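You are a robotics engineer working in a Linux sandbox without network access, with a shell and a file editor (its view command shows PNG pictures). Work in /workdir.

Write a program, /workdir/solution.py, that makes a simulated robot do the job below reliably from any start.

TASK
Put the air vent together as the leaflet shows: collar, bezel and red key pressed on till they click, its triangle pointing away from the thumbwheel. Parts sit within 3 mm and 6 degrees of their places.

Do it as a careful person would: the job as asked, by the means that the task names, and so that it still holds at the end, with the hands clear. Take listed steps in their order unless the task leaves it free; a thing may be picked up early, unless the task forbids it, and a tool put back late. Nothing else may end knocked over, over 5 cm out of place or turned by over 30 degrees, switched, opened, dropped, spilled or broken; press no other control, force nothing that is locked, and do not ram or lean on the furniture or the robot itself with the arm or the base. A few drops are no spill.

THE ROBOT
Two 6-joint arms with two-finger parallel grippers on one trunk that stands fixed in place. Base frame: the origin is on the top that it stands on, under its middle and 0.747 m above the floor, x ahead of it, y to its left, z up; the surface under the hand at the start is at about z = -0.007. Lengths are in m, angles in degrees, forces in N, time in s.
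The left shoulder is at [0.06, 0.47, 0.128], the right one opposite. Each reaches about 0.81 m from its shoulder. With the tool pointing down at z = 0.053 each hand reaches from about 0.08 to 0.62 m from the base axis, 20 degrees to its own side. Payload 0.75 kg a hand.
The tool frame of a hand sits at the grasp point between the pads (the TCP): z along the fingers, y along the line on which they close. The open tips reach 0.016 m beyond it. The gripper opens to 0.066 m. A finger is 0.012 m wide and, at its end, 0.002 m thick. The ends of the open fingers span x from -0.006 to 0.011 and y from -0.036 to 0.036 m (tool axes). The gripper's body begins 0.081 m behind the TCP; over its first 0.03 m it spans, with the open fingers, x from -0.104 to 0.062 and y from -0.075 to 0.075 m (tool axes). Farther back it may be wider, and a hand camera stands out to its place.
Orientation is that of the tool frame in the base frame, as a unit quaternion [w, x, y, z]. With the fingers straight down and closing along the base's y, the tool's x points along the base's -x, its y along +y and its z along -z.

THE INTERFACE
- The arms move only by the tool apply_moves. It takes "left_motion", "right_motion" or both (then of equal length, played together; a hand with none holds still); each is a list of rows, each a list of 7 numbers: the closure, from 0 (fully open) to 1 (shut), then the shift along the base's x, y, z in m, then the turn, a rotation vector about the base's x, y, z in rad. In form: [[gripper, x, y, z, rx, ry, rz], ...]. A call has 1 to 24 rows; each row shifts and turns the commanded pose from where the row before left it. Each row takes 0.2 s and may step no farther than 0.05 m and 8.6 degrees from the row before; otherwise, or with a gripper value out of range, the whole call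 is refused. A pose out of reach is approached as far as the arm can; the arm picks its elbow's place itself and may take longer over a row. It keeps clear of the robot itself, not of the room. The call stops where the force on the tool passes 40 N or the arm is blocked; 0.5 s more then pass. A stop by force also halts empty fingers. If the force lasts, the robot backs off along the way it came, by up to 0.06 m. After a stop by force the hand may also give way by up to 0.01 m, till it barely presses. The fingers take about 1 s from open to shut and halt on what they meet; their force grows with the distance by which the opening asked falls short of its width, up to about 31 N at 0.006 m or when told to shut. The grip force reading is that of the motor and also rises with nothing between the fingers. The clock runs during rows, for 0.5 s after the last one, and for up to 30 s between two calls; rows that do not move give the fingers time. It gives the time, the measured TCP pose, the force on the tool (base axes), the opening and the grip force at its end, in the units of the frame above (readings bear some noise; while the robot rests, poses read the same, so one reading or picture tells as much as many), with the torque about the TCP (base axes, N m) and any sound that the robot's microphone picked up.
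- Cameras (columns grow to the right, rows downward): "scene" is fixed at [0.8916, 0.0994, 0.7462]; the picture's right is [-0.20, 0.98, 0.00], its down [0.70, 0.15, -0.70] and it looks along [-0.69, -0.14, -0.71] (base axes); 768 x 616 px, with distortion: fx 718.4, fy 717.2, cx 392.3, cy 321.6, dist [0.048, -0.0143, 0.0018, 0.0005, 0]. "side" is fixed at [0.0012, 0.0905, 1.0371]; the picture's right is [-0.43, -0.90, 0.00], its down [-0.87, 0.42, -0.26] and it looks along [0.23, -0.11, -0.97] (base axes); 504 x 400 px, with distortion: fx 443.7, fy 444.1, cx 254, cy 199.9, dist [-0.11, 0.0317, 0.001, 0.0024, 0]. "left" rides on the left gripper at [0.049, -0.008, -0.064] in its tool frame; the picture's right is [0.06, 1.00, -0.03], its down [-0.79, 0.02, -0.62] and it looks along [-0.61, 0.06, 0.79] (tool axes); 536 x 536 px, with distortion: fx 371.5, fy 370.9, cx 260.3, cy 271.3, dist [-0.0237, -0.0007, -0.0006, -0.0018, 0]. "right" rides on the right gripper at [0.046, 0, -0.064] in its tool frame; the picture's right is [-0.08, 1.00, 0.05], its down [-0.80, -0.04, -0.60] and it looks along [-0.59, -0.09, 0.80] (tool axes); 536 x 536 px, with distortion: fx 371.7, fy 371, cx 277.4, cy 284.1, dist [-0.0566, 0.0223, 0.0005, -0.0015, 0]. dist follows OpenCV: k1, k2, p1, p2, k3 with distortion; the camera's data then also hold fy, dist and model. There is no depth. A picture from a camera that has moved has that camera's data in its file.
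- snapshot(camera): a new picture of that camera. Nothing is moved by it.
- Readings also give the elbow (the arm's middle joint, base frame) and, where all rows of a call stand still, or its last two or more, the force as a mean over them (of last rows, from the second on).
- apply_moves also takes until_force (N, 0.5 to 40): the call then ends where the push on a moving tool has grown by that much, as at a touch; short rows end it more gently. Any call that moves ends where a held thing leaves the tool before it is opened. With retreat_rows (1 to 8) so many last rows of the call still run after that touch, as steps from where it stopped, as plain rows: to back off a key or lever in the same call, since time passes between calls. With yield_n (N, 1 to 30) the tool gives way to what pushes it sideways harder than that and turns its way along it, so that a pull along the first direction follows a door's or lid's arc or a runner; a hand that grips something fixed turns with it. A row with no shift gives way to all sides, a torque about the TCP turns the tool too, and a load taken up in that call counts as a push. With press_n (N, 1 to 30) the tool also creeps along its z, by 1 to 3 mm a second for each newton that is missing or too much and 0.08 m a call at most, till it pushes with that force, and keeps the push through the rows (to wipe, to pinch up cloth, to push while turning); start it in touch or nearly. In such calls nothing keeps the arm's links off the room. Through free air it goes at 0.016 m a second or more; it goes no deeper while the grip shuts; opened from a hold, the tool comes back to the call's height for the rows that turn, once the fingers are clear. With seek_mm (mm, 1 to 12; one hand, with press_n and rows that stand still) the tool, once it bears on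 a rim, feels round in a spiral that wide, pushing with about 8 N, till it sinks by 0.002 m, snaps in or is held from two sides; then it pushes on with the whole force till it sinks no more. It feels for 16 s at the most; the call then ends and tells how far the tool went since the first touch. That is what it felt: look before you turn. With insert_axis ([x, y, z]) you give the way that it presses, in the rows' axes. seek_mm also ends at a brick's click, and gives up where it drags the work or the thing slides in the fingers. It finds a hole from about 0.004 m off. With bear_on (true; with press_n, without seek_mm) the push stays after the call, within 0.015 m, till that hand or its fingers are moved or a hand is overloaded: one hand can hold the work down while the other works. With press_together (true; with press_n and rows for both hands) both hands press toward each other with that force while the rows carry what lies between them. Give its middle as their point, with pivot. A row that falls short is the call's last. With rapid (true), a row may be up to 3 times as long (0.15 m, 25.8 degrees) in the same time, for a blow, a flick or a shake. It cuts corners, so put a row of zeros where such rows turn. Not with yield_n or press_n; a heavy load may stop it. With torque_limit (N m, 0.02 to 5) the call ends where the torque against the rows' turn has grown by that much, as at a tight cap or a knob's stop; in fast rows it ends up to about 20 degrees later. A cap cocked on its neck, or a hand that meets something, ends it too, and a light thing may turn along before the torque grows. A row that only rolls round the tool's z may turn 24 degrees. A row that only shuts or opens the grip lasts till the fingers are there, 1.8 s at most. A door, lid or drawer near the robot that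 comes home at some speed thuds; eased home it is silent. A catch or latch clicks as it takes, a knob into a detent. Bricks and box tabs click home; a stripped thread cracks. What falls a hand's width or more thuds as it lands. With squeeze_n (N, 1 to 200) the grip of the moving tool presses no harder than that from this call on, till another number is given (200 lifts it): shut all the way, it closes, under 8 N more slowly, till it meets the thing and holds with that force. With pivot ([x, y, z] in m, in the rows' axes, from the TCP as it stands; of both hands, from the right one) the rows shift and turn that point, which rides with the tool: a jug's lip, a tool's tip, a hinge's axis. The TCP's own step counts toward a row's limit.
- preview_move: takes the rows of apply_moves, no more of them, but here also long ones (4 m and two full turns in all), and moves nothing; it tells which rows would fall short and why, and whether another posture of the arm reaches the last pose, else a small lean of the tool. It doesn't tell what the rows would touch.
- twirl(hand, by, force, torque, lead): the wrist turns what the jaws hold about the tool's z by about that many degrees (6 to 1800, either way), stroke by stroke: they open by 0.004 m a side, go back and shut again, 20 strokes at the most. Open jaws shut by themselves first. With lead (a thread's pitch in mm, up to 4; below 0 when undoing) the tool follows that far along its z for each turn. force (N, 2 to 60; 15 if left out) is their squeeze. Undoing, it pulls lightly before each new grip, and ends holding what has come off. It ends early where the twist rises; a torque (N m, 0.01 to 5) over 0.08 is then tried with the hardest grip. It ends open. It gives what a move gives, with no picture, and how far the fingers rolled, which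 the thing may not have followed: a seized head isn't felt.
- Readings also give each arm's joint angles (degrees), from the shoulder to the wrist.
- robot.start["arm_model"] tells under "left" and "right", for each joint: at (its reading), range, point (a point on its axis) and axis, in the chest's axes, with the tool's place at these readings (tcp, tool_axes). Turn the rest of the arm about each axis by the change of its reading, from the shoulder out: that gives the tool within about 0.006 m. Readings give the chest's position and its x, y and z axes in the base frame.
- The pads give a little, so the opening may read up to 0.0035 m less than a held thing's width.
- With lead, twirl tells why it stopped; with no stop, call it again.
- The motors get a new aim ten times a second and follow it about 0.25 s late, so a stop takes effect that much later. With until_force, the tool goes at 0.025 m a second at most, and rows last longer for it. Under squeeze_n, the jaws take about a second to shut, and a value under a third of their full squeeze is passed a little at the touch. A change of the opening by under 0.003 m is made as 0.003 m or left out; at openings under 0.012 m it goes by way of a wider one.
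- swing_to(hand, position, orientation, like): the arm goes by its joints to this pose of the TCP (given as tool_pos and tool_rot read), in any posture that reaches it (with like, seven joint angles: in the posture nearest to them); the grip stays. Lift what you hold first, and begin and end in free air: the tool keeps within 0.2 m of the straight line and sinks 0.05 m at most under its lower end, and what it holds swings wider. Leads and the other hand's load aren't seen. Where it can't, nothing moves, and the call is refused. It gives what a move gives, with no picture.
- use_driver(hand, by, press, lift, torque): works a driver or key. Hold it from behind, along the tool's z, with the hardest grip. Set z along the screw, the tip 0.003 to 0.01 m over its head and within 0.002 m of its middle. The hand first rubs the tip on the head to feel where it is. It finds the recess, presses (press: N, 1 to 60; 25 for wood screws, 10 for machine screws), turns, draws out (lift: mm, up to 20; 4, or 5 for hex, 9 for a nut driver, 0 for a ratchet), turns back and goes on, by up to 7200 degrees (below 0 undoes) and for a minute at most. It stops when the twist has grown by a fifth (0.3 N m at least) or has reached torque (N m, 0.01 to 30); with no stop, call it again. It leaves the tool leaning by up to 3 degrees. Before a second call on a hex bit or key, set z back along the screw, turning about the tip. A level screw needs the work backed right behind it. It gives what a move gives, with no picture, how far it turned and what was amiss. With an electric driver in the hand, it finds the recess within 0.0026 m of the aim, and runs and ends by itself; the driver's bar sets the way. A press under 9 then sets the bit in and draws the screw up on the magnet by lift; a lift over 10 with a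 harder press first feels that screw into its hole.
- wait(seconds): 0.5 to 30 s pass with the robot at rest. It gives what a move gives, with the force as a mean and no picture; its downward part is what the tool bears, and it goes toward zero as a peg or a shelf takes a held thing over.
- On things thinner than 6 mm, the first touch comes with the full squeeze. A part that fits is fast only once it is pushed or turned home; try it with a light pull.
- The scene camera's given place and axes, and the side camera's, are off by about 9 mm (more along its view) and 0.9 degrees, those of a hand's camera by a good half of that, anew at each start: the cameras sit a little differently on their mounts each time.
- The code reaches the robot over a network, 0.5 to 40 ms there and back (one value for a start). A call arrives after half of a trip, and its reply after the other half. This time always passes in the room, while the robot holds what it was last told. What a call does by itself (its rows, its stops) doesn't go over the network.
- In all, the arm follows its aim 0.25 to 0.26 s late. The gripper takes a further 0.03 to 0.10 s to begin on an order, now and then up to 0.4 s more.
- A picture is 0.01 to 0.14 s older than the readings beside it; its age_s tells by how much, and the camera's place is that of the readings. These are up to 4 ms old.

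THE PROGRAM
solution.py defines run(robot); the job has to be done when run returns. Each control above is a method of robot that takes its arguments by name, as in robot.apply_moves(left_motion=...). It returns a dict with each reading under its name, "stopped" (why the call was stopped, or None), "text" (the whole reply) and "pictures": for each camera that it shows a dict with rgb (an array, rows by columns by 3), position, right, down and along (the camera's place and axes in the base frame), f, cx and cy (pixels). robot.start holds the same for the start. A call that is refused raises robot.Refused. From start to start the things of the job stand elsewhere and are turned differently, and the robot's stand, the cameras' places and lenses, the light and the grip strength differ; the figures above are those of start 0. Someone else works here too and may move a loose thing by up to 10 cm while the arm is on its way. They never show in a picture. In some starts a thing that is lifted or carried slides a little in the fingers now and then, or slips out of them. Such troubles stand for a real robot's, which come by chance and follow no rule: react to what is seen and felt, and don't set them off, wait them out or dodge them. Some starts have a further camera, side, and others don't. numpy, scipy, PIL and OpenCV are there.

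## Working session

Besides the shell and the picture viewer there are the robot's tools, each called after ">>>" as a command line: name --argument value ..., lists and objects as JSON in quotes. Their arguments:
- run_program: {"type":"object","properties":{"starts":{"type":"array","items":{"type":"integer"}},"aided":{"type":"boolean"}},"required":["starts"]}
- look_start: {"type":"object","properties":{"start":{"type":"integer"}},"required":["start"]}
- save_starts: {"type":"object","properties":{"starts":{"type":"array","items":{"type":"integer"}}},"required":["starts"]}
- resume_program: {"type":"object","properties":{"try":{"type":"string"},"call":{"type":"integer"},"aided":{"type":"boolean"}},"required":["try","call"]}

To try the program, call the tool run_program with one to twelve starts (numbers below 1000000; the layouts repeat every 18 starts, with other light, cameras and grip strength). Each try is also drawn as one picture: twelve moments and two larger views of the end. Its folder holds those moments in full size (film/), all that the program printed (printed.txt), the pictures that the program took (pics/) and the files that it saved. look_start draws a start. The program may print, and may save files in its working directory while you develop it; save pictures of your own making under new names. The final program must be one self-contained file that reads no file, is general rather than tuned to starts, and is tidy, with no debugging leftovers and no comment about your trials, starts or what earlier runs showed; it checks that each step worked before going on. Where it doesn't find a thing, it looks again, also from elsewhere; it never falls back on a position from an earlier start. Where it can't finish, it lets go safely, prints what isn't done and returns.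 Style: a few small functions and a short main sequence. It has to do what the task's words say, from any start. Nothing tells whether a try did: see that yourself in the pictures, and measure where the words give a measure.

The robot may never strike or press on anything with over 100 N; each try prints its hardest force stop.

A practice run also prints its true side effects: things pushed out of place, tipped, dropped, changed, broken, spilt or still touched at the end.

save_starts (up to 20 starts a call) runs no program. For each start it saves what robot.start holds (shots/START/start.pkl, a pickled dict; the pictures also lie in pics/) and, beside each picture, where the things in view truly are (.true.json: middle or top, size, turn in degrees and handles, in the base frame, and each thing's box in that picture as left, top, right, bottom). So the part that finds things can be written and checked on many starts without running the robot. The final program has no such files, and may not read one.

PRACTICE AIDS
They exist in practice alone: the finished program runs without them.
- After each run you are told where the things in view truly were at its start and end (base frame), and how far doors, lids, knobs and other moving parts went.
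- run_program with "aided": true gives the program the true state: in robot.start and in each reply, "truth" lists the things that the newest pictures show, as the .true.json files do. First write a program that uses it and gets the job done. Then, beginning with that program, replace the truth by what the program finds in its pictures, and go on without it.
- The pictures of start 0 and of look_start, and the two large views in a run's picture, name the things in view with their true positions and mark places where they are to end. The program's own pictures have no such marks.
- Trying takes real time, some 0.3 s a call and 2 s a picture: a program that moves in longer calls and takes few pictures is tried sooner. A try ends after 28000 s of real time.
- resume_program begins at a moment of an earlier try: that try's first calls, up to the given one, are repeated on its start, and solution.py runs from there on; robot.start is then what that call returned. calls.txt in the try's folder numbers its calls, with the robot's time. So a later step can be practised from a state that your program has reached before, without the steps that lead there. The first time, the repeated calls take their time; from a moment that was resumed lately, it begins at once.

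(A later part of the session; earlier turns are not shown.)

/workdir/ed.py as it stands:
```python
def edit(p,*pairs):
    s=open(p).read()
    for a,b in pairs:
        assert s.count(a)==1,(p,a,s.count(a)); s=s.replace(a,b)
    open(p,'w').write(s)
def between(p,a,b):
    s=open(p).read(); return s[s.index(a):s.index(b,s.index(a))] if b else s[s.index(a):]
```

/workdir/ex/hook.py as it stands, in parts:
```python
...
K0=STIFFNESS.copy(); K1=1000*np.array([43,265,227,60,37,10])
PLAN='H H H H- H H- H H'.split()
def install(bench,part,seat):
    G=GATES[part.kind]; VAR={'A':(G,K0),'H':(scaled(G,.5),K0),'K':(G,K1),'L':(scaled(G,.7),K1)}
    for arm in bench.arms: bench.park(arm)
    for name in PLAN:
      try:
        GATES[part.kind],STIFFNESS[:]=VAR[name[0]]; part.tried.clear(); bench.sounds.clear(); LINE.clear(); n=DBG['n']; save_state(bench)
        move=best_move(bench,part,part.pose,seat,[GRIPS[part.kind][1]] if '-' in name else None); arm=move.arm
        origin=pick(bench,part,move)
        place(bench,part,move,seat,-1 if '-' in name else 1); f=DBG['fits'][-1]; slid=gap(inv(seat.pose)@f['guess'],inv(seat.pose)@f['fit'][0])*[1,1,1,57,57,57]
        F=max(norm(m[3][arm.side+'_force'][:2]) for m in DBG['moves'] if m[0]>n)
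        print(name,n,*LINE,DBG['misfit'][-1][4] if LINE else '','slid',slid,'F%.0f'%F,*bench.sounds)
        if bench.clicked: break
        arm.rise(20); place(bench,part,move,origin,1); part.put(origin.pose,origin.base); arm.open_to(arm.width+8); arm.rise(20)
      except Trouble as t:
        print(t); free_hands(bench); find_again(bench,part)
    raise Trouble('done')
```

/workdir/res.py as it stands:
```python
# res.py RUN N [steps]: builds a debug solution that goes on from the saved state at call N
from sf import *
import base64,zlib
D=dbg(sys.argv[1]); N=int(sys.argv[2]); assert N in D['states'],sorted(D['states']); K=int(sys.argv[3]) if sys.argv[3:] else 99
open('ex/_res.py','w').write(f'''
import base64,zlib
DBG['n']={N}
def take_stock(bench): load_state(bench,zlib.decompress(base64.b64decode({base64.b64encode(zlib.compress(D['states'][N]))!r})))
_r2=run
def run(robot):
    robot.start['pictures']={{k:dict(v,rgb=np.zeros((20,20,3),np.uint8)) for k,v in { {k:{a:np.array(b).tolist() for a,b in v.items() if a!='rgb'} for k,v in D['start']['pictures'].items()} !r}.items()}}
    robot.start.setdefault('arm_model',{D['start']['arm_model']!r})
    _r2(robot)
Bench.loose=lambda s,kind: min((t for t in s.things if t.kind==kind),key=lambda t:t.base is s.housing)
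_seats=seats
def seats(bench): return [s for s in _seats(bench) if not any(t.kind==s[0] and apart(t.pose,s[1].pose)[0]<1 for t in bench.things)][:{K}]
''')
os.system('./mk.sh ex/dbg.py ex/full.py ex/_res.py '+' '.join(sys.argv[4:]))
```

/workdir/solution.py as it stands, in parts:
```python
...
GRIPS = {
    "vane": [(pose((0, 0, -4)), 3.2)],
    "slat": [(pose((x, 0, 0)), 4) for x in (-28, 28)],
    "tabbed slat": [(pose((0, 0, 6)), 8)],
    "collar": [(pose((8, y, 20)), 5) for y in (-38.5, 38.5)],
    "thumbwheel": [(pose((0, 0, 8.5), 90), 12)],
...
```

```bash
cd /workdir && cat hl.py; python3 sf.py 043_start375 | grep -v "\] *[0-9.]* [0-9]* \[" | head -0; python3 sf.py 043_start375 | grep bezel | head -24; echo; python3 sf.py 041_start375 | grep bezel | sed -n 1,24p; cat runs/041_start375/printed.txt
```

```text
# hl.py RUN from to [truth filter]: tool tip in housing frame
from sf import *
r=sys.argv[1]; D=dbg(r); a,e=int(sys.argv[2]),int(sys.argv[3]); M={m[0]:m for m in D['moves']}; b=state(r,a,D); H=inv(b.housing.pose)
f=lambda v:' '.join('%5.1f'%x for x in v)
MF={m[0]:m for m in D.get('misfit',[])}; last=None
for n in range(a,e+1):
    if n in M:
        _,name,k,o=M[n]
        for arm in b.arms:
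            if arm.side+'_motion' in k:
                arm.take_in(o); T=H@arm.pose@TIP; err=f(gap(H@D['nudges'][n][1]@TIP,T)*[1,1,1,57,57,57]) if n in D['nudges'] else 'rows %d'%len(k[arm.side+'_motion'])
                print(n,arm.side[0],f(T[:3,3]),'|',err,'| F',' '.join('%.0f'%x for x in H[:3,:3]@arm.force),'w%.1f'%arm.width,o.get('heard',''),(o['stopped'] or '')[:60])
    elif n in D['truth'] and len(sys.argv)>4:
        t=[(np.round(apply(H,1000*np.array(t['centre'])),0).tolist(),round((t['yaw']-yaw_of(b.housing.pose)+90)%180-90),t['tilt']) for t in D['truth'][n] if any(w in t['name'] for w in sys.argv[4:]) and 'stand' not in t['name']]
        if t!=last and t: print(n,'true',*t); last=t
    for x in D['fits']:
        if x['n']==n and x['kind']: print(n,'fit',x['kind'],f(to_step(H@x['fit'][0])*[1,1,1,57,57,57]),'%.2f'%x['fit'][1],'moved',f(gap(H@x['guess'],H@x['fit'][0])*[1,1,1,57,57,57]),'#%d'%[id(y) for y in D['fits']].index(id(x)),'misfit %.1f'%MF[n][3] if n in MF else '')
0 1318 [1318] bezel 0.81 305 [ 1.61  0.49  1.33 -0.22 -0.36 -0.22]
1 1320 [1320] bezel 0.87 176 [-0.04  0.33 -1.29  0.47  0.13  0.  ]
4 1341 [1339, 1340, 1341] bezel 0.58 695 [ 0.28  0.44  0.86  0.49 -1.53 -0.14]
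7 1361 [1359, 1360] bezel 0.83 486 [ 0.25 -0.13  2.43 -0.26 -2.07 -0.15]
10 1369 [1367, 1368, 1369] bezel 0.58 680 [ 0.2   0.15 -0.28  0.34 -0.41  0.01]
13 1381 [1379, 1380, 1381] bezel 0.61 698 [-0.27  1.27  0.52 -0.85  0.1  -0.11]
14 1390 [1390] bezel 0.79 286 [ 0.94 -0.49  1.23 -0.34 -0.33 -0.2 ]
15 1392 [1392] bezel 0.85 189 [-0.7   0.19 -1.19  0.11 -0.26 -0.08]
18 1408 [1406, 1407, 1408] bezel 0.62 685 [ 0.55  0.13  2.05  0.1  -0.47 -0.29]
21 1435 [1433, 1434] bezel 0.77 492 [ 0.13  0.02  1.7   0.83 -3.52 -0.06]
24 1442 [1440, 1441, 1442] bezel 0.62 700 [ 0.04  0.14 -0.45 -0.02 -0.07 -0.06]
27 1454 [1452, 1453, 1454] bezel 0.67 694 [0.01 0.01 0.64 0.07 0.63 0.06]
28 1463 [1463] bezel 0.80 292 [ 1.04 -0.06  0.95 -0.08 -0.07  0.01]
29 1465 [1465] bezel 0.88 185 [-0.15  0.08  0.1   0.16 -0.25  0.08]
32 1482 [1480, 1481] bezel 0.84 500 [-0.02  0.3   1.9   1.01 -1.19 -0.35]
35 1499 [1497, 1498] bezel 0.77 446 [ 0.09  0.28 -0.64  1.3  -0.33  0.15]
38 1506 [1504, 1505, 1506] bezel 0.64 647 [ 0.22 -0.32  1.51 -0.88 -0.23 -0.06]
41 1517 [1515, 1516, 1517] bezel 0.65 658 [-0.17  0.07 -0.49  0.08  0.67 -0.04]
42 1525 [1525] bezel 0.80 298 [ 0.7   0.3   0.03 -0.04  0.08 -0.11]
43 1527 [1527] bezel 0.87 178 [ 0.08  0.32 -0.25  0.21 -0.2  -0.04]
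46 1543 [1541, 1542, 1543] bezel 0.60 693 [ 0.41 -0.15  1.08  0.28 -1.12 -0.32]
49 1567 [1565, 1566] bezel 0.79 444 [ 0.41 -0.52  2.38 -0.49 -1.2  -0.17]
52 1574 [1572, 1573, 1574] bezel 0.58 665 [-0.4   2.49 -1.14 -0.2  -0.38  0.14]
55 1585 [1583, 1584, 1585] bezel 0.61 674 [-0.16  0.06 -0.94 -0.39  1.02 -0.15]

0 720 [720] bezel 0.83 321 [ 2.03 -0.54  1.21 -0.29 -0.05 -0.05]
1 722 [722] bezel 0.86 227 [ 0.03 -0.21 -0.09  0.09  0.04  0.09]
4 741 [739, 740, 741] bezel 0.70 1001 [ 0.15 -0.51 -1.58 -0.26 -0.32 -0.31]
7 767 [765, 766, 767] bezel 0.70 939 [-0.16  0.18  1.95  0.19  1.43 -0.11]
10 775 [773, 774, 775] bezel 0.69 1050 [ 0.85  3.07 -3.5  -0.05  0.57 -0.04]
13 790 [788, 789, 790] bezel 0.66 1077 [-0.14  0.33  0.21 -0.29  0.46  0.01]
14 798 [798] bezel 0.82 286 [-1.48 -4.52 -0.17 -0.11 -0.02  0.17]
15 800 [800] bezel 0.86 228 [ 0.03  0.17  0.02  0.06  0.05 -0.12]
18 820 [818, 819, 820] bezel 0.72 1041 [-0.03  0.29  0.22 -0.32  1.05 -0.23]
21 839 [837, 838, 839] bezel 0.69 955 [ 0.08 -0.32  0.65 -0.11  0.09 -0.11]
24 847 [845, 846, 847] bezel 0.68 1029 [-0.58  2.84 -0.27 -0.31  0.92 -0.15]
27 860 [858, 859, 860] bezel 0.65 1053 [-0.17  0.32  0.38 -0.09  0.69  0.05]
28 867 [867] bezel 0.81 319 [-1.72 -4.24  0.01 -0.08 -0.05  0.22]
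29 869 [869] bezel 0.86 227 [-0.09  0.39 -0.18  0.12  0.04  0.05]
32 891 [889, 890, 891] bezel 0.72 1034 [-0.14  0.78  0.55 -0.16  1.54 -0.2 ]
35 908 [906, 907, 908] bezel 0.71 917 [ 0.03 -0.1   0.73  0.02  0.61 -0.21]
38 916 [914, 915, 916] bezel 0.67 1031 [-0.7   3.13 -0.12 -0.12  0.75 -0.04]
41 934 [932, 933, 934] bezel 0.63 1047 [-0.12  0.37  0.31  0.1  -0.    0.03]
42 942 [942] bezel 0.79 244 [-1.34 -3.87  0.33  0.   -0.01  0.24]
43 944 [944] bezel 0.85 227 [-0.09  0.15 -0.04 -0.04  0.04  0.02]
46 962 [960, 961, 962] bezel 0.72 1032 [-0.11  0.1  -0.37 -0.78  1.44 -0.19]
49 980 [978, 979, 980] bezel 0.70 916 [ 0.03 -0.15  1.04 -0.25  0.67 -0.04]
52 988 [986, 987, 988] bezel 0.64 1049 [ 0.89  3.56 -3.97 -0.1  -0.36 -0.13]
55 1003 [1001, 1002, 1003] bezel 0.61 1067 [ 0.01  0.25 -0.22  0.21 -0.1  -0.02]
A 717 p3.9 [ 1.1 -0.8  1.8 -1.6  0.6 -0.1] slid [-0.2 -0.1  2.  -1.4  0.5 -0.1] F20
H 795 p1.0 [ 0.4 -0.2  1.  -0.1 -0.   0.1] slid [ 0.3  0.   0.7 -0.1 -0.1 -0.1] F17
K 864 p1.3 [ 0.5 -0.4  0.8 -0.5  0.1  0. ] slid [ 0.1  0.   0.7 -0.6  0.1 -0.2] F18
H 939 p1.4 [ 0.6 -0.9  0.9 -0.6 -0.  -0. ] slid [ 0.2 -0.   1.  -0.7 -0.1 -0. ] F19
K 1007 p0.9 [ 1.  -0.5  0.7 -0.1 -0.1 -0.1] slid [-0.   0.   0.7 -0.2 -0.2 -0.3] F19
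A 1077 p1.9 [ 0.7 -0.7  1.2 -0.7  0.1 -0.2] slid [ 3.4 -0.1  1.5 -1.  -0.5 -0.2] F25
H 1162 p1.3 [ 0.9 -0.8  0.8 -0.4 -0.1 -0.1] slid [ 0.   0.   0.2 -0.4 -0.1 -0.2] F17
the right arm did not get there (stopped in row 6 (right hand): the held thing left the tool; the commanded pose is now the measured one)
H 1282 p12.4 [ 1.1 -1.5  9.9 -2.4 -0.5  0.6] slid [-1.   0.2  1.4 -0.8  0.3 -0.5] F19
K 1394 p11.2 [ 1.3 -2.7  9.4 -1.7  0.3  0.5] slid [ 0.6  0.2  0.3 -0.2  0.4 -0.6] F22
A 1503 p6.2 [ 1.7 -2.8  6.1 -0.1  0.   0.4] slid [ 1.   0.4 -1.   1.4  0.4 -0.6] F20
H 1615 p10.0 [ 1.3 -1.4  8.5 -1.2  0.4  0.4] slid [ 0.8  0.1  0.6  0.4  0.5 -0.3] F20
K 1728 p8.3 [-0.6 -2.2  6.4  0.3 -1.1 -0.4] slid [-0.8  1.2 -1.9  1.8 -0.8 -1.5] F18
Stopped: done. Not done: bezel.
1848 1403 s 198 MB
```

```bash
cd /workdir && Z=1 C=3 python3 sf.py 043_start375 4 7 && cp v/f.png v/f1.png && Z=1 C=3 python3 sf.py 041_start375 18 21 && cp v/f.png v/f2.png
```

```text
(no output)
```

View /workdir/v/f1.png

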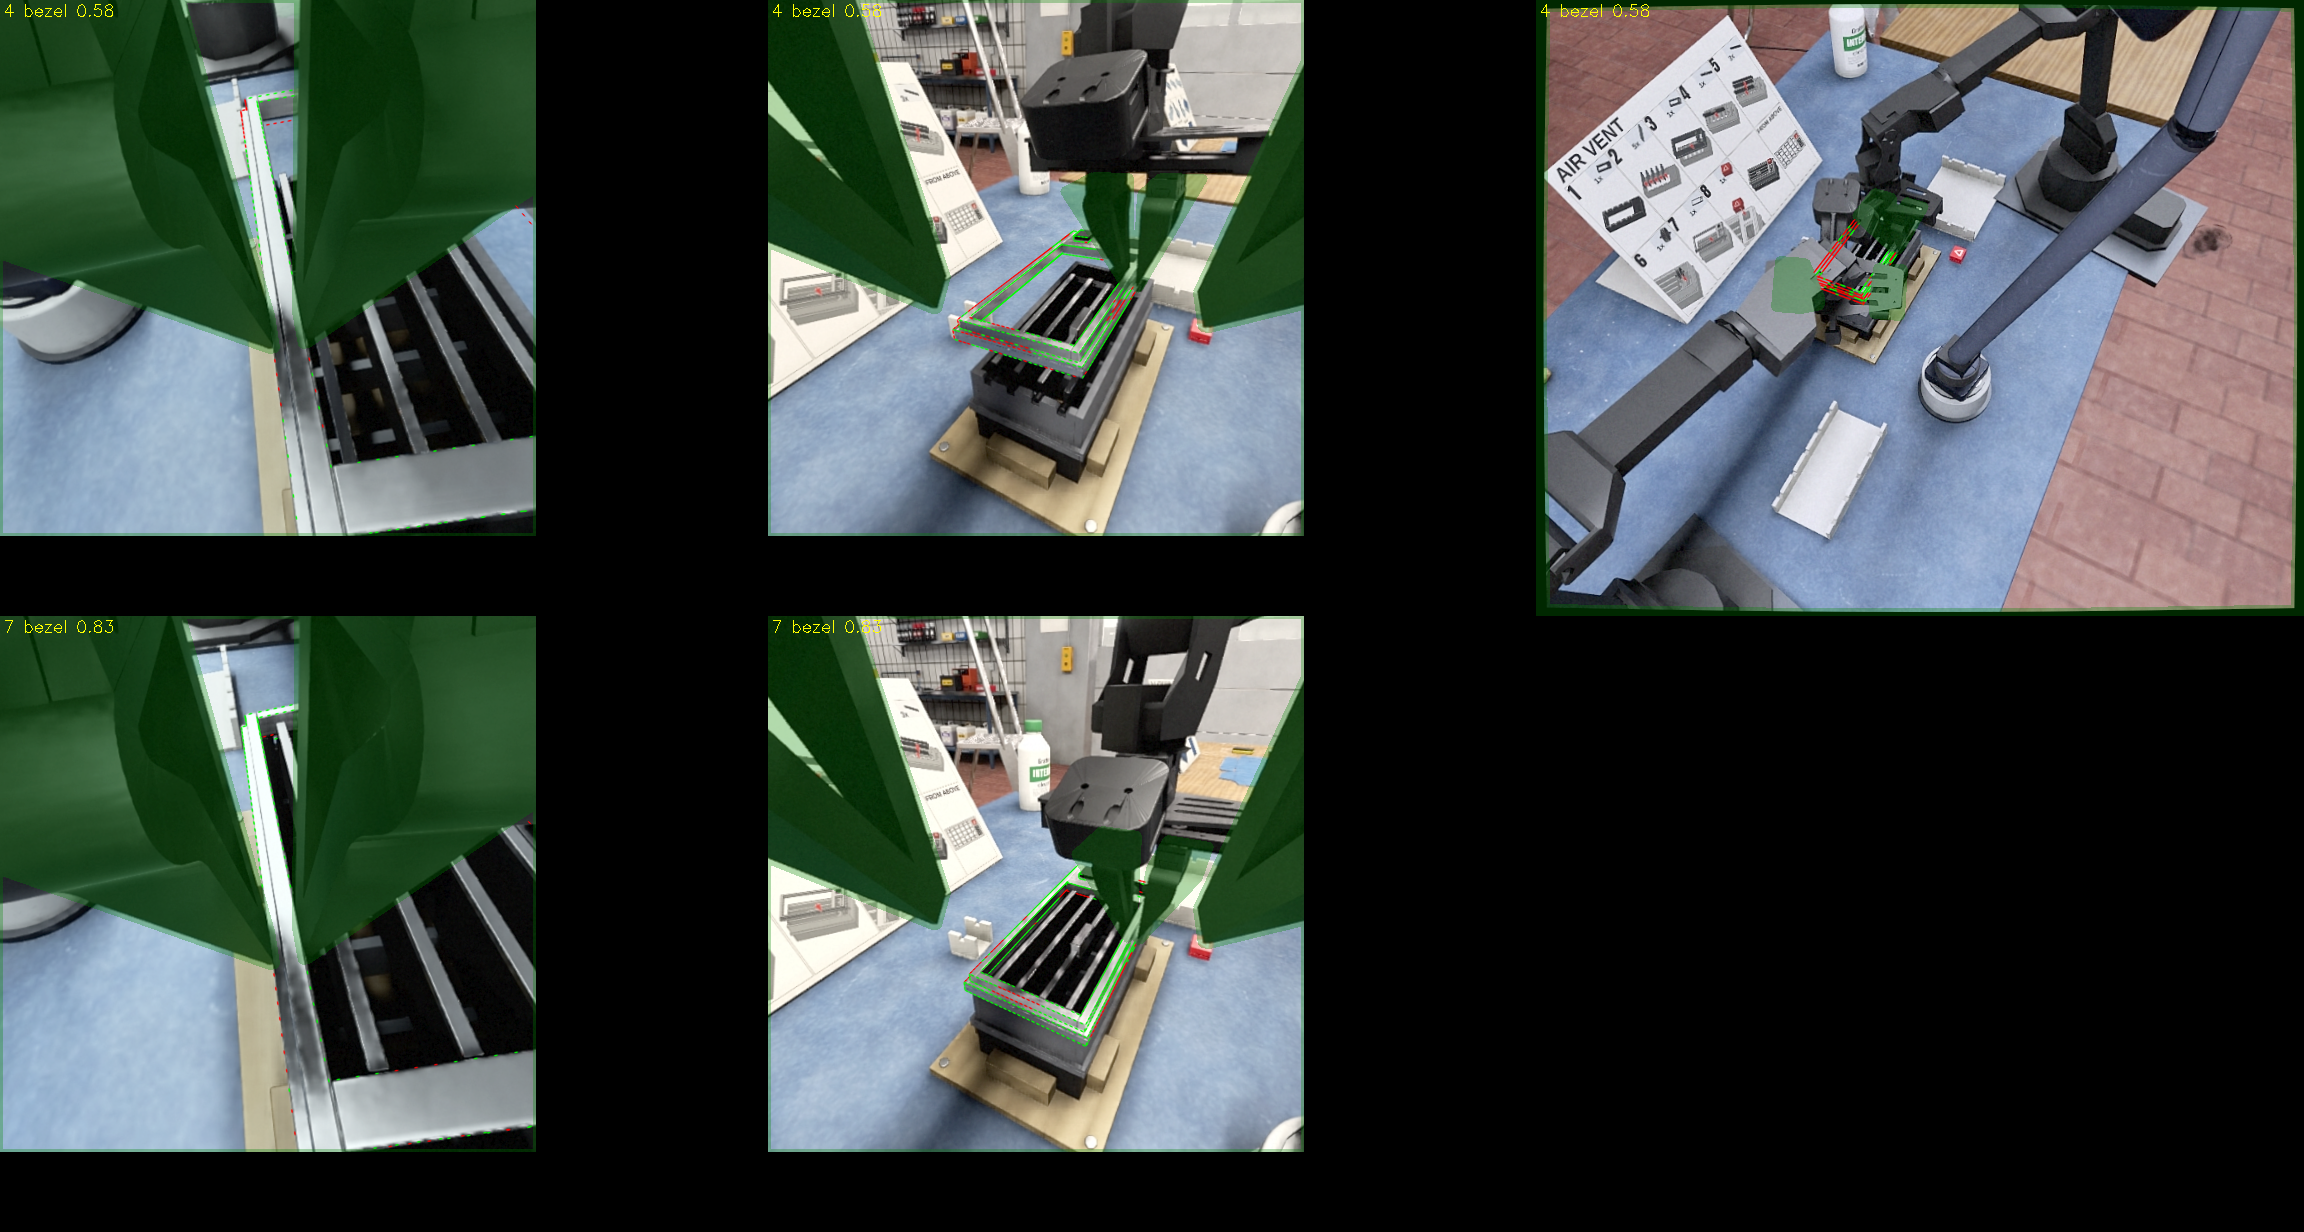

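View /workdir/v/f2.png

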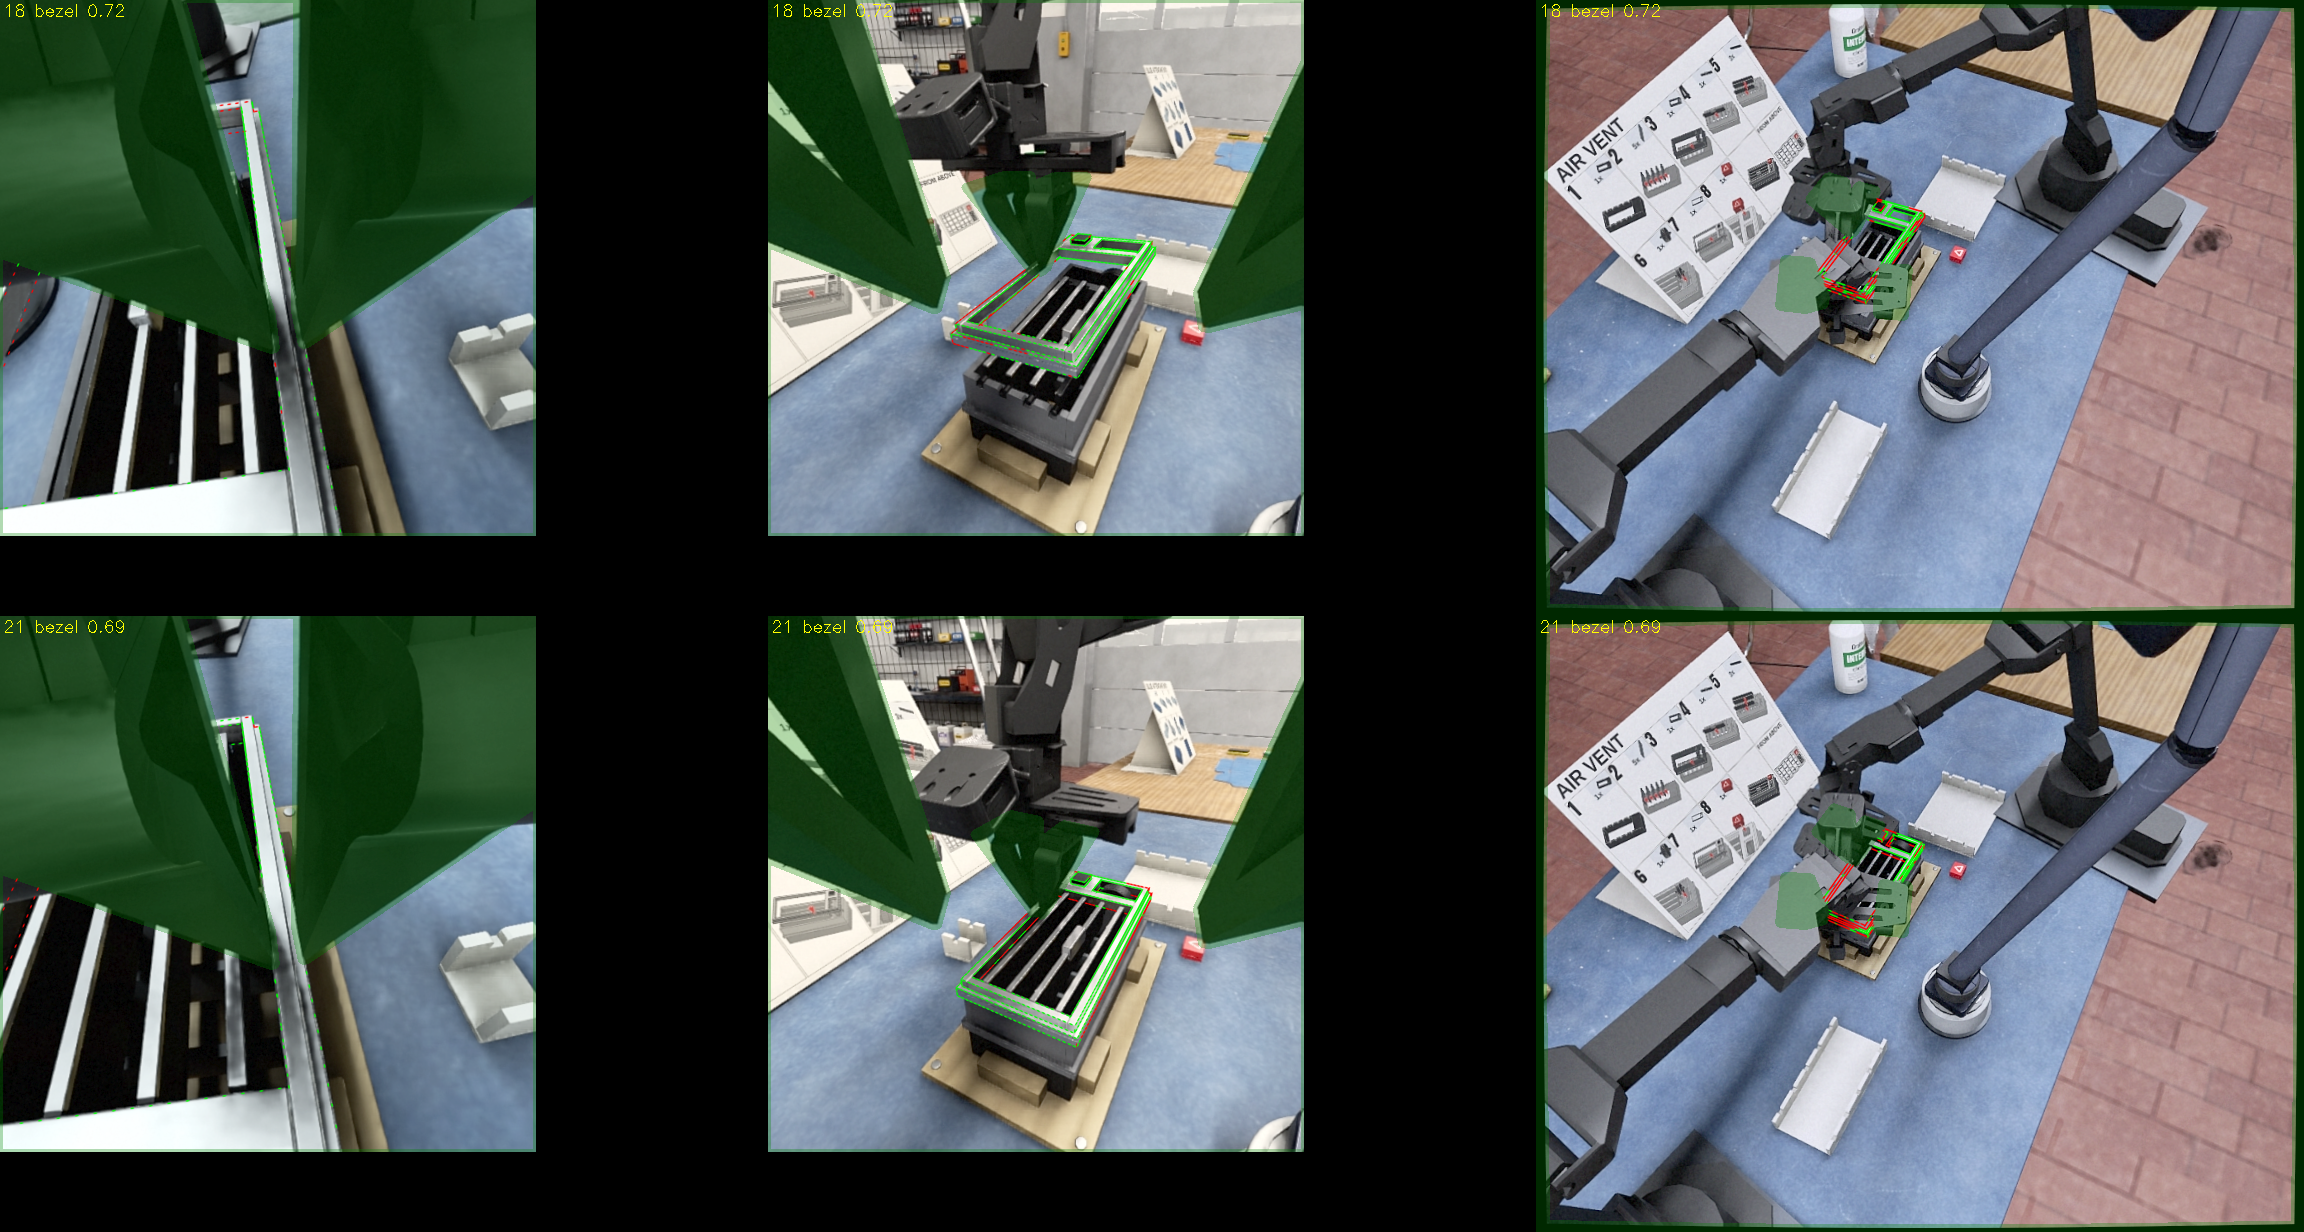

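```bash
cd /workdir && cat t_hook.py; python3 t_hook.py bezel 19 | tail -70; for r in 036_start417 037_start330 038_start333 039_start324; do echo $r; cut -c1-60 runs/$r/printed.txt; done
```

```text
from sf import *
kind=sys.argv[1]
f=lambda v:' '.join('%5.1f'%x for x in v)
out=[]
for d in sorted(glob.glob('runs/0[123]*')):
    r=os.path.basename(d)
    if int(r[:3])<int(sys.argv[2]) or int(r[:3])==32 or not os.path.exists(d+'/dbg.pkl.gz'): continue
    try: D=dbg(r)
    except Exception: continue
    MF=[m for m in D.get('misfit',[]) if m[2]==kind and m[1]=='place']
    if not MF: continue
    try: b=state(r,MF[0][0],D)
    except Exception as e: print(r,e); continue
    H=inv(b.housing.pose); M={m[0]:m for m in D['moves']}
    for m in MF[:4]:
        n=m[0]; ns=[]
        k=n-4
        while k in D['nudges']: ns.insert(0,k); k-=1
        if not ns: continue
        side='left' if 'left_motion' in M[ns[0]][2] else 'right'
        q=M[ns[-1]][3][side+'_joint angles']
        E=np.array([gap(H@D['nudges'][k][1]@TIP,H@D['nudges'][k][2]@TIP)*[1,1,1,57,57,57] for k in ns])
        T=H@D['nudges'][ns[-1]][2]@TIP
        print(r[1:3],r[-3:],side[0],'s%.2f'%b.scale,'el%3.0f wr%3.0f'%(q[3],q[5]),'y%3.0f'%T[1,3],'zx%5.2f xx%5.2f'%(T[0,2],T[0,0]),'n%d'%len(ns),'mis %4.1f'%m[3],'|',f(m[4]),'| mid',f(E[6:12].mean(0)))
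19 315 r s1.00 el 91 wr 69 y-39 zx-0.01 xx 1.00 n16 mis  2.0 |   0.2   1.1   0.5   0.8   0.5   0.2 | mid  -0.9   0.8   1.8   0.7   0.2   0.2
19 316 r s0.92 el 86 wr 70 y 36 zx 0.00 xx 1.00 n26 mis  1.6 |   0.2  -0.8   1.4  -0.3   0.1  -0.2 | mid  -1.7  -2.4   1.2  -1.7   1.0  -0.9
19 317 r s1.07 el 66 wr 78 y 42 zx-0.00 xx-1.00 n23 mis  2.7 |   0.4  -0.6   1.8  -0.5   0.3  -0.2 | mid   0.2  -1.5   2.4  -1.7   0.9  -0.4
19 318 r s0.92 el 83 wr 73 y-36 zx 0.00 xx 1.00 n17 mis  3.4 |   0.2   0.2   1.5   0.3   1.1  -0.1 | mid  -0.8   0.7   0.8   0.7  -0.0   0.2
19 319 r s1.06 el 71 wr 78 y 42 zx 0.00 xx 1.00 n18 mis  1.4 |   1.4  -0.8   1.1  -0.3  -0.0  -0.1 | mid  -0.1  -0.4   0.6  -1.0   0.6  -0.3
19 320 r s0.94 el 65 wr 82 y 36 zx 0.00 xx 1.00 n21 mis  1.2 |   0.2  -0.3   1.2  -0.1  -0.0   0.1 | mid  -1.5  -2.3   1.9  -1.7   1.1  -0.7
20 324 r s1.01 el 72 wr 80 y-40 zx-0.00 xx 1.00 n22 mis  1.7 |   0.4   0.1   0.9   0.2   0.4   0.4 | mid  -1.1   1.0   1.2   0.9   0.1   0.3
22 327 r s1.06 el 56 wr 83 y 44 zx-0.01 xx 1.00 n23 mis  1.5 |  -0.2   1.1   1.0   0.5   0.1   0.2 | mid  -0.3  -0.2  -0.1  -1.1   0.8  -0.5
22 328 r s0.93 el 88 wr 70 y 37 zx-0.01 xx 1.00 n17 mis  1.6 |  -0.4  -0.4   1.0  -0.5   0.1  -0.0 | mid  -0.3  -0.8   0.6  -1.7   1.0  -1.0
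22 330 r s0.99 el 90 wr 70 y-39 zx 0.00 xx 1.00 n14 mis 11.7 |  -0.6   1.1   5.7   4.3   1.9  -0.8 | mid   0.0   1.1   1.6   0.9  -0.2   0.4
22 330 r s0.99 el 86 wr 75 y-39 zx 0.04 xx 1.00 n12 mis 10.1 |  -0.8   0.9   4.9   4.0   1.5  -0.2 | mid  -0.2   0.3   0.5   0.9  -0.3   0.2
22 330 r s0.99 el 84 wr 79 y-40 zx 0.06 xx 1.00 n26 mis  5.7 |  -0.4  -0.2   2.8   0.9  -1.4  -0.0 | mid  -1.1  -0.5   1.5  -1.0   0.7  -0.6
22 330 r s0.99 el 84 wr 78 y-39 zx 0.04 xx 1.00 n21 mis  9.5 |  -0.2   0.4   4.9   3.8   1.2   0.0 | mid  -0.7   0.9   2.0   0.8   0.1   0.3
22 331 r s0.98 el 72 wr 78 y-39 zx-0.00 xx-1.00 n21 mis  9.9 |   2.3  -0.6   4.8   2.9   1.9  -0.1 | mid  -0.7   0.8   2.2   0.6  -0.1   0.2
22 331 r s0.98 el 67 wr 83 y-31 zx 0.03 xx-1.00 n35 mis  7.5 |   2.7   7.6   6.5   0.7   0.3  -0.4 | mid  -0.6   2.0   1.1   0.6   0.2   0.0
22 331 r s0.98 el 67 wr 83 y-40 zx 0.04 xx-1.00 n26 mis  6.5 |   0.7  -0.6   4.1   0.6  -1.3   0.0 | mid  -0.8  -0.5  -0.4  -0.6   0.5  -0.2
22 331 r s0.98 el 68 wr 82 y-39 zx 0.02 xx-1.00 n27 mis  1.5 |   1.1   0.5   0.6  -0.6  -0.2   0.0 | mid  -1.3   1.4   2.1   0.7   0.3   0.0
25 325 r s1.02 el 78 wr 77 y 39 zx 0.01 xx 1.00 n21 mis  2.3 |  -0.1  -0.4   1.7  -0.7  -0.1  -0.0 | mid   0.2  -1.2   1.0  -1.8   0.9  -0.7
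25 329 r s0.99 el 80 wr 74 y 39 zx-0.00 xx 1.00 n26 mis  3.6 |   0.6  -1.1   2.5  -1.0  -0.3  -0.1 | mid  -1.8  -2.1   1.5  -1.8   1.1  -0.8
25 330 r s0.99 el 90 wr 70 y-33 zx-0.01 xx 1.00 n30 mis  6.6 |   1.5   6.9   5.5   1.4   0.1  -0.5 | mid  -3.0   5.6   2.2   1.3   0.9   0.3
25 330 r s0.99 el 91 wr 70 y-39 zx-0.01 xx 1.00 n23 mis  8.0 |   1.3   0.8   3.3   1.2   2.4   0.0 | mid  -0.8   1.1   1.2   0.8   0.2   0.5
25 330 r s0.99 el 88 wr 73 y-40 zx 0.01 xx 1.00 n26 mis  3.7 |   0.2  -0.6   2.9   0.6  -0.2  -0.1 | mid  -1.3  -1.1   0.6  -1.5   1.0  -0.6
25 332 r s1.03 el 84 wr 72 y-42 zx 0.01 xx 1.00 n22 mis  2.5 |   0.5  -0.7   1.3   0.3   0.6   0.1 | mid  -0.7   0.4   1.1   0.6   0.0   0.2
25 333 r s1.00 el 90 wr 69 y-40 zx 0.00 xx 1.00 n18 mis  5.6 |  -0.1   0.3   2.2   0.9   1.8   0.5 | mid  -1.1   0.7   1.3   0.7   0.1   0.4
25 333 r s1.00 el 88 wr 72 y-39 zx 0.03 xx 1.00 n16 mis  8.9 |   1.1   1.0   2.7   1.2   3.4   0.1 | mid  -1.3   1.0   1.4   0.7   0.3   0.4
25 333 r s1.00 el 85 wr 76 y-41 zx 0.07 xx 1.00 n27 mis  2.7 |  -0.1  -0.8   2.1   0.1  -0.3  -0.0 | mid  -2.1  -2.3   1.3  -1.4   0.9  -0.5
25 341 r s0.98 el 89 wr 70 y 38 zx-0.01 xx 1.00 n23 mis  2.3 |   0.8  -0.8   1.7  -0.6  -0.1  -0.1 | mid  -1.4  -0.8   0.7  -1.2   1.1  -0.9
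27 334 r s0.92 el 86 wr 70 y 36 zx-0.00 xx 1.00 n26 mis  3.9 |   0.1  -0.9   2.2  -0.8   0.7  -0.2 | mid  -2.1  -1.5   1.0  -1.6   1.2  -1.0
27 342 r s1.01 el 58 wr 85 y 40 zx-0.00 xx 1.00 n29 mis  2.9 |   0.3  -1.0   1.6  -1.1   0.4  -0.2 | mid  -0.3  -1.2  -0.0  -1.0   0.4  -0.2
27 344 r s1.02 el 83 wr 73 y 40 zx-0.00 xx 1.00 n20 mis  1.9 |   1.0  -0.8   1.4  -0.1   0.3  -0.1 | mid  -1.5  -1.5   1.6  -1.7   1.1  -0.9
27 345 r s1.07 el 72 wr 78 y-42 zx 0.01 xx 1.00 n21 mis  1.1 |   0.1   0.5  -0.4   0.5   0.7  -0.0 | mid  -2.1   1.6   2.5   0.8   0.5   0.1
27 395 r s0.98 el 98 wr 68 y-39 zx 0.01 xx 1.00 n12 mis  2.1 |   0.2   0.1   0.8  -0.2   0.7   0.0 | mid  -0.4   0.4   0.5   0.8  -0.4   0.5
31 335 r s1.07 el 66 wr 79 y 43 zx-0.01 xx-1.00 n17 mis  1.7 |   0.2   0.3   0.9  -0.4   0.3   0.3 | mid  -0.1  -0.8   0.7  -1.7   1.3  -0.7
31 336 r s0.92 el 72 wr 76 y 37 zx 0.01 xx 1.00 n23 mis  1.8 |   0.3  -0.1   1.3  -0.6  -0.0   0.1 | mid  -1.4  -1.9   1.2  -1.6   1.2  -0.7
31 337 r s1.06 el 70 wr 79 y 40 zx 0.01 xx 1.00 n18 mis  1.8 |   1.0  -1.1   1.1  -0.6   0.2   0.1 | mid  -0.9  -1.6   1.6  -1.9   1.2  -0.8
31 338 r s0.94 el 65 wr 81 y 37 zx-0.01 xx 1.00 n19 mis  3.3 |   0.3  -0.8   1.8  -1.1   0.5  -0.2 | mid  -0.6  -1.0   0.9  -2.1   1.3  -0.8
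31 339 r s1.04 el 99 wr 68 y-39 zx 0.01 xx 1.00 n15 mis  3.0 |   0.0   0.4   1.5  -0.1   1.0   0.1 | mid  -0.5   1.4   1.0   0.9  -0.2   0.3
31 340 r s0.99 el 70 wr 76 y 39 zx-0.00 xx-1.00 n26 mis  2.1 |   0.6  -0.7   1.3  -0.7   0.2  -0.3 | mid  -1.9  -3.0   1.8  -1.6   1.2  -0.6
31 343 r s1.02 el 74 wr 81 y 39 zx 0.03 xx 1.00 n18 mis  1.8 |   1.1  -0.2   0.9  -0.5   0.3  -0.2 | mid  -0.8  -0.9   2.1  -1.8   1.2  -0.9
35 399 r s1.07 el 74 wr 76 y-42 zx-0.01 xx 1.00 n18 mis  2.5 |   0.6  -0.0   1.2   0.3   0.7  -0.2 | mid  -0.8   0.9   1.6   0.7   0.1   0.2
35 417 r s1.07 el 73 wr 77 y-42 zx 0.00 xx 1.00 n20 mis  7.1 |  -0.2   0.3   2.7   1.4   2.1  -0.1 | mid  -0.5   1.1   2.5   0.8  -0.0   0.2
35 417 r s1.07 el 70 wr 81 y-37 zx 0.03 xx 1.00 n24 mis 10.1 |   2.9   6.4   7.7   1.8   0.7  -1.3 | mid  -1.3   5.0   3.3   1.3   0.4   0.0
35 417 r s1.07 el 69 wr 81 y-43 zx 0.04 xx 1.00 n25 mis  2.5 |   0.2  -0.8   2.0   0.0   0.3  -0.1 | mid  -1.3  -1.4   0.3  -1.0   0.6  -0.6
36 417 r s1.07 el 73 wr 78 y-42 zx 0.01 xx 1.00 n22 mis  9.9 |   1.2   0.8   4.3   3.2   2.1  -0.4 | mid  -1.0   1.3   2.6   0.6   0.3   0.1
36 417 r s1.07 el121 wr 54 y 14 zx 0.06 xx 1.00 n10 mis  3.7 |   0.2   0.6   3.1   0.9  -0.0   0.1 | mid  -0.3   0.5   0.3  -0.0  -0.1   0.0
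36 417 r s1.07 el 73 wr 77 y-42 zx 0.01 xx 1.00 n17 mis  2.8 |   0.5   0.1   1.2   0.2   0.9  -0.1 | mid  -0.3   0.5   0.4   0.3  -0.1   0.3
36 417 r s1.07 el124 wr 50 y 14 zx 0.02 xx 1.00 n7 mis  3.1 |   2.9   0.1   2.9  -0.1   0.0   0.2 | mid   0.1   0.1   0.8  -0.2   0.1   0.2
37 330 r s0.99 el 91 wr 69 y-39 zx-0.01 xx 1.00 n18 mis  4.5 |   0.9  -0.5   2.6   0.9  -0.8   0.2 | mid  -0.6   0.0   1.5   0.6   0.1   0.4
37 330 r s0.99 el118 wr 50 y 71 zx-0.03 xx 0.98 n10 mis  2.5 |   0.8   0.0   1.4   0.7  -0.4  -0.0 | mid   0.1   0.1   0.2  -0.0  -0.1   0.1
37 330 r s0.99 el 91 wr 68 y-40 zx-0.02 xx 1.00 n25 mis  5.8 |   0.8  -1.0   3.4   1.0  -1.0   0.2 | mid  -1.7   0.9   1.7   0.9   0.3   0.2
37 330 r s0.99 el118 wr 49 y 73 zx-0.05 xx 0.98 n10 mis  2.9 |   0.1   0.1   1.4   0.8  -0.6   0.3 | mid   0.2   0.0   0.6   0.1  -0.0   0.2
38 333 r s1.00 el 90 wr 70 y-39 zx-0.00 xx 1.00 n18 mis  2.4 |  -0.6   0.4   0.8   0.3   0.9   0.5 | mid  -0.2  -0.2   0.0   0.2   0.1   0.2
38 333 r s1.00 el126 wr 48 y 67 zx-0.02 xx 0.96 n7 mis  2.4 |   1.9  -0.7   1.5   0.7  -0.3   0.1 | mid  -0.0  -0.3   0.5  -0.1   0.1   0.0
38 333 r s1.00 el 91 wr 69 y-39 zx 0.00 xx 1.00 n15 mis  1.6 |  -0.2   0.4   0.4  -0.1   0.8   0.4 | mid  -1.4   0.5   1.8   0.7   0.2   0.4
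38 333 r s1.00 el127 wr 48 y 66 zx-0.00 xx 0.96 n8 mis  1.9 |   2.3   2.0   1.0   0.0  -0.2  -0.2 | mid   0.8   0.7   1.1  -0.0  -0.0  -0.2
036_start417
A- 676 r 0.9 p9.9 [ 1.2  0.8  4.3  3.2  2.1 -0.4]
E- 748 r 0.9 p2.8 [ 0.5  0.1  1.2  0.2  0.9 -0.1]
B- 816 r 0.9 p2.2 [0.4 0.2 0.8 0.7 0.5 0.2]
A+ 894 r 1.0 p3.1 [ 1.4 -0.9  1.8 -0.9  0.4 -0.2]
E+ 972 r 1.0 p1.6 [ 0.2 -0.9  1.2 -0.4  0.1 -0.2]
A- 1053 r 0.9 p2.7 [ 0.4  0.4  0.8  1.1  0.6 -0.1]
E- 1128 r 0.9 p2.9 [ 0.5 -0.1  1.9  0.2  0.6  0.3]
B- 1196 r 0.9 p2.7 [ 0.3 -0.8  1.7  0.2  0.5  0.3]
A- 1275 r 0.9 p2.1 [ 0.6  0.3  0.8  0.6  0.6 -0.2]
E- 1348 r 0.9 p2.7 [ 0.4 -0.2  1.2  0.6  0.7  0.3]
B- 1429 r 1.0 p4.9 [ 0.6 -2.   3.7  0.6  0.5  0.1]
E+ 1516 r 1.0 p2.1 [ 0.3 -0.9  1.6 -0.6  0.1 -0.1]
A- 1601 r 1.0 p2.6 [ 0.4  0.1  0.9  0.7  0.7 -0. ]
E- 1672 r 0.9 p3.4 [ 0.4 -0.5  1.3  0.4  1.1  0.5]
B- 1754 r 0.9 p3.6 [ 0.4 -1.2  2.4  0.5  0.5  0.2]
Stopped: done. Not done: bezel.
1845 1508 s 206 MB
037_start330
E- 670 r 0.9 p4.5 [ 0.9 -0.5  2.6  0.9 -0.8  0.2]
A- 740 r 1.0 p5.8 [ 0.8 -1.   3.4  1.  -1.   0.2]
B- 817 r 0.9 p2.9 [ 0.7 -0.1  1.9  0.3 -0.5  0.5]
E+ 894 r 0.9 p1.4 [ 0.1 -0.7  0.7 -0.8  0.1 -0.1]
A+ 960 r 0.9 p1.1 [ 1.1 -0.6  0.3 -0.8 -0.1 -0.2]
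E- 1029 r 0.9 p2.6 [ 0.5  0.7  1.8  0.1  0.4 -0. ]
A- 1100 r 0.9 p4.7 [ 0.9 -0.8  3.8  0.5 -0.4  0.1]
E+ 1172 r 0.9 p3.3 [-0.  -0.8  2.3 -0.7 -0.4 -0.1]
E- 1241 r 0.9 p1.6 [-0.5  0.4  1.4  0.  -0.1  0.2]
A- 1306 r 0.9 p4.6 [ 0.9 -0.9  3.9  0.6 -0.2  0.3]
E+ 1382 r 0.9 p2.5 [ 0.7 -0.   2.2 -0.4 -0.1 -0.2]
E- 1452 r 0.9 p2.7 [ 0.7  0.1  2.4  0.2 -0.1  0.3]
A+ 1526 r 0.9 p1.6 [-0.4  0.4  0.9 -0.7 -0.1  0.3]
Stopped: done. Not done: bezel.
1616 1226 s 195 MB
038_start333
E- 696 r 0.9 p2.4 [-0.6  0.4  0.8  0.3  0.9  0.5]
A- 764 r 0.9 p1.6 [-0.2  0.4  0.4 -0.1  0.8  0.4]
E+ 832 r 1.0 p1.7 [ 0.2 -0.2  1.2 -0.3  0.2 -0. ]
E- 902 r 1.0 p1.1 [ 0.4  0.6 -0.4  0.4  0.8  0.1]
A- 982 r 0.9 p11.4 [2.  1.  2.9 2.7 4.2 0. ]
E+ 1051 r 1.0 p9.0 [-1.8  0.9  4.8 -2.8 -1.4  0.4]
E- 1130 r 1.0 p10.0 [-0.2  0.2  4.7  5.7  0.8  0.5]
A- 1206 r 0.9 p3.3 [0.2 0.4 2.2 1.5 0.  0.5]
E+ 1281 r 1.0 p1.9 [ 0.3 -0.5  1.3 -0.4  0.2 -0. ]
E- 1350 r 1.0 p0.9 [-0.4  0.7 -0.5  0.   0.9  0.1]
E+ 1422 r 1.0 p2.6 [-0.5 -0.8  1.5 -0.6  0.4  0.1]
A+ 1492 r 1.0 p1.4 [ 0.9 -0.7  1.  -0.5  0.  -0.1]
Stopped: done. Not done: bezel.
1577 1180 s 197 MB
039_start324
-1 331 l 0.8 p1.5 [-0.4  0.5  1.3  0.1  0.1 -0.1]
1 397 l 0.8 p3.2 [ 0.4 -0.6  1.8  0.4 -0.7 -0.1]
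-1 471 l 0.8 p12.0 [ 0.1  1.6  6.7  1.8  2.6 -1.2]
1 541 l 0.8 p3.8 [-0.  -0.9  2.   0.6  0.9 -0.2] i0.6 [-0.2 
-1 646 l 0.8 p1.7 [-0.1  0.6  1.   0.8 -0.1 -0.1]
1 720 l 0.8 p1.8 [ 0.8 -0.3  1.   0.4 -0.3 -0.2]
Stopped: the collar is not where it was. Not done: collar.
814 550 s 166 MB
```

```bash
cd /workdir && cat ex/hook2.py | head -12; grep -n "VAR\|^E\|^B" runs/038_start333/solution.py | head; ls runs/038_start333 | head; python3 - <<'E'
from ed import edit
edit('ex/hook.py',("PLAN='H H H H- H H- H H'","PLAN='H- K- H+ K+ H- K- H+ K+ H- K- H+ K+ H- K-'"),("[GRIPS[part.kind][1]] if '-' in name else None","[g for g in GRIPS[part.kind] if (g[0][1,3]<0)==('-' in name)]"))
E
python3 res.py 035_start417 676 1 ex/hook.py
```

```text
def install(bench,part,seat):
    for side in (-1,1)*7:
        part.tried.clear(); bench.sounds.clear(); LINE.clear(); n=DBG['n']; save_state(bench)
        move=best_move(bench,part,part.pose,seat); arm=move.arm
        origin=pick(bench,part,move)
        place(bench,part,move,seat,side)
        if LINE and 3.6<DBG['misfit'][-1][3]<6.2 and not bench.clicked:
            LINE.append(str(DBG['misfit'][-1][4])); part.put(seat.pose,seat.base); arm.open_to(arm.width+8); arm.rise(20)
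            try: inspect(bench,part,seat)
            except Trouble: pass
            pick(bench,part,move)
3:Every thing is a model made of boxes whose edges are fitted to the pictures. The hands are steered by what their own
212:BLADES = ("vane", "slat", "tabbed slat")
962:BY_THE_EDGES = pose((0, -3, -3.3), roll=-90), 28
1085:BEARINGS = {"vane": (38, 0), "slat": (70, 0), "tabbed slat": (70, 0), "thumbwheel": (14, 0), "collar": (90, 41),
1431:Bench.picture=picture
1501:Bench.loose=lambda s,kind: min((t for t in s.things if t.kind==kind),key=lambda t:t.base is s.housing)
1505:END=[((0,-0.5,2),(0,0,-3),(0,-2.5)),((0,-0.8,0.5),(0,0,0),(0,-1)),((0,0,0),(0,0,0),(0,0))]
1506:VAR={'A':GATES['bezel'],
1514:        GATES['bezel']=VAR[name[0]]; GRIPS['bezel']=[G[name[1]=='-']]; part.tried.clear(); bench.sounds.clear(); LINE.clear(); n=DBG['n']; save_state(bench)
calls.txt
dbg.pkl.gz
film
film.png
pics
printed.txt
solution.py
1535 solution.py
```

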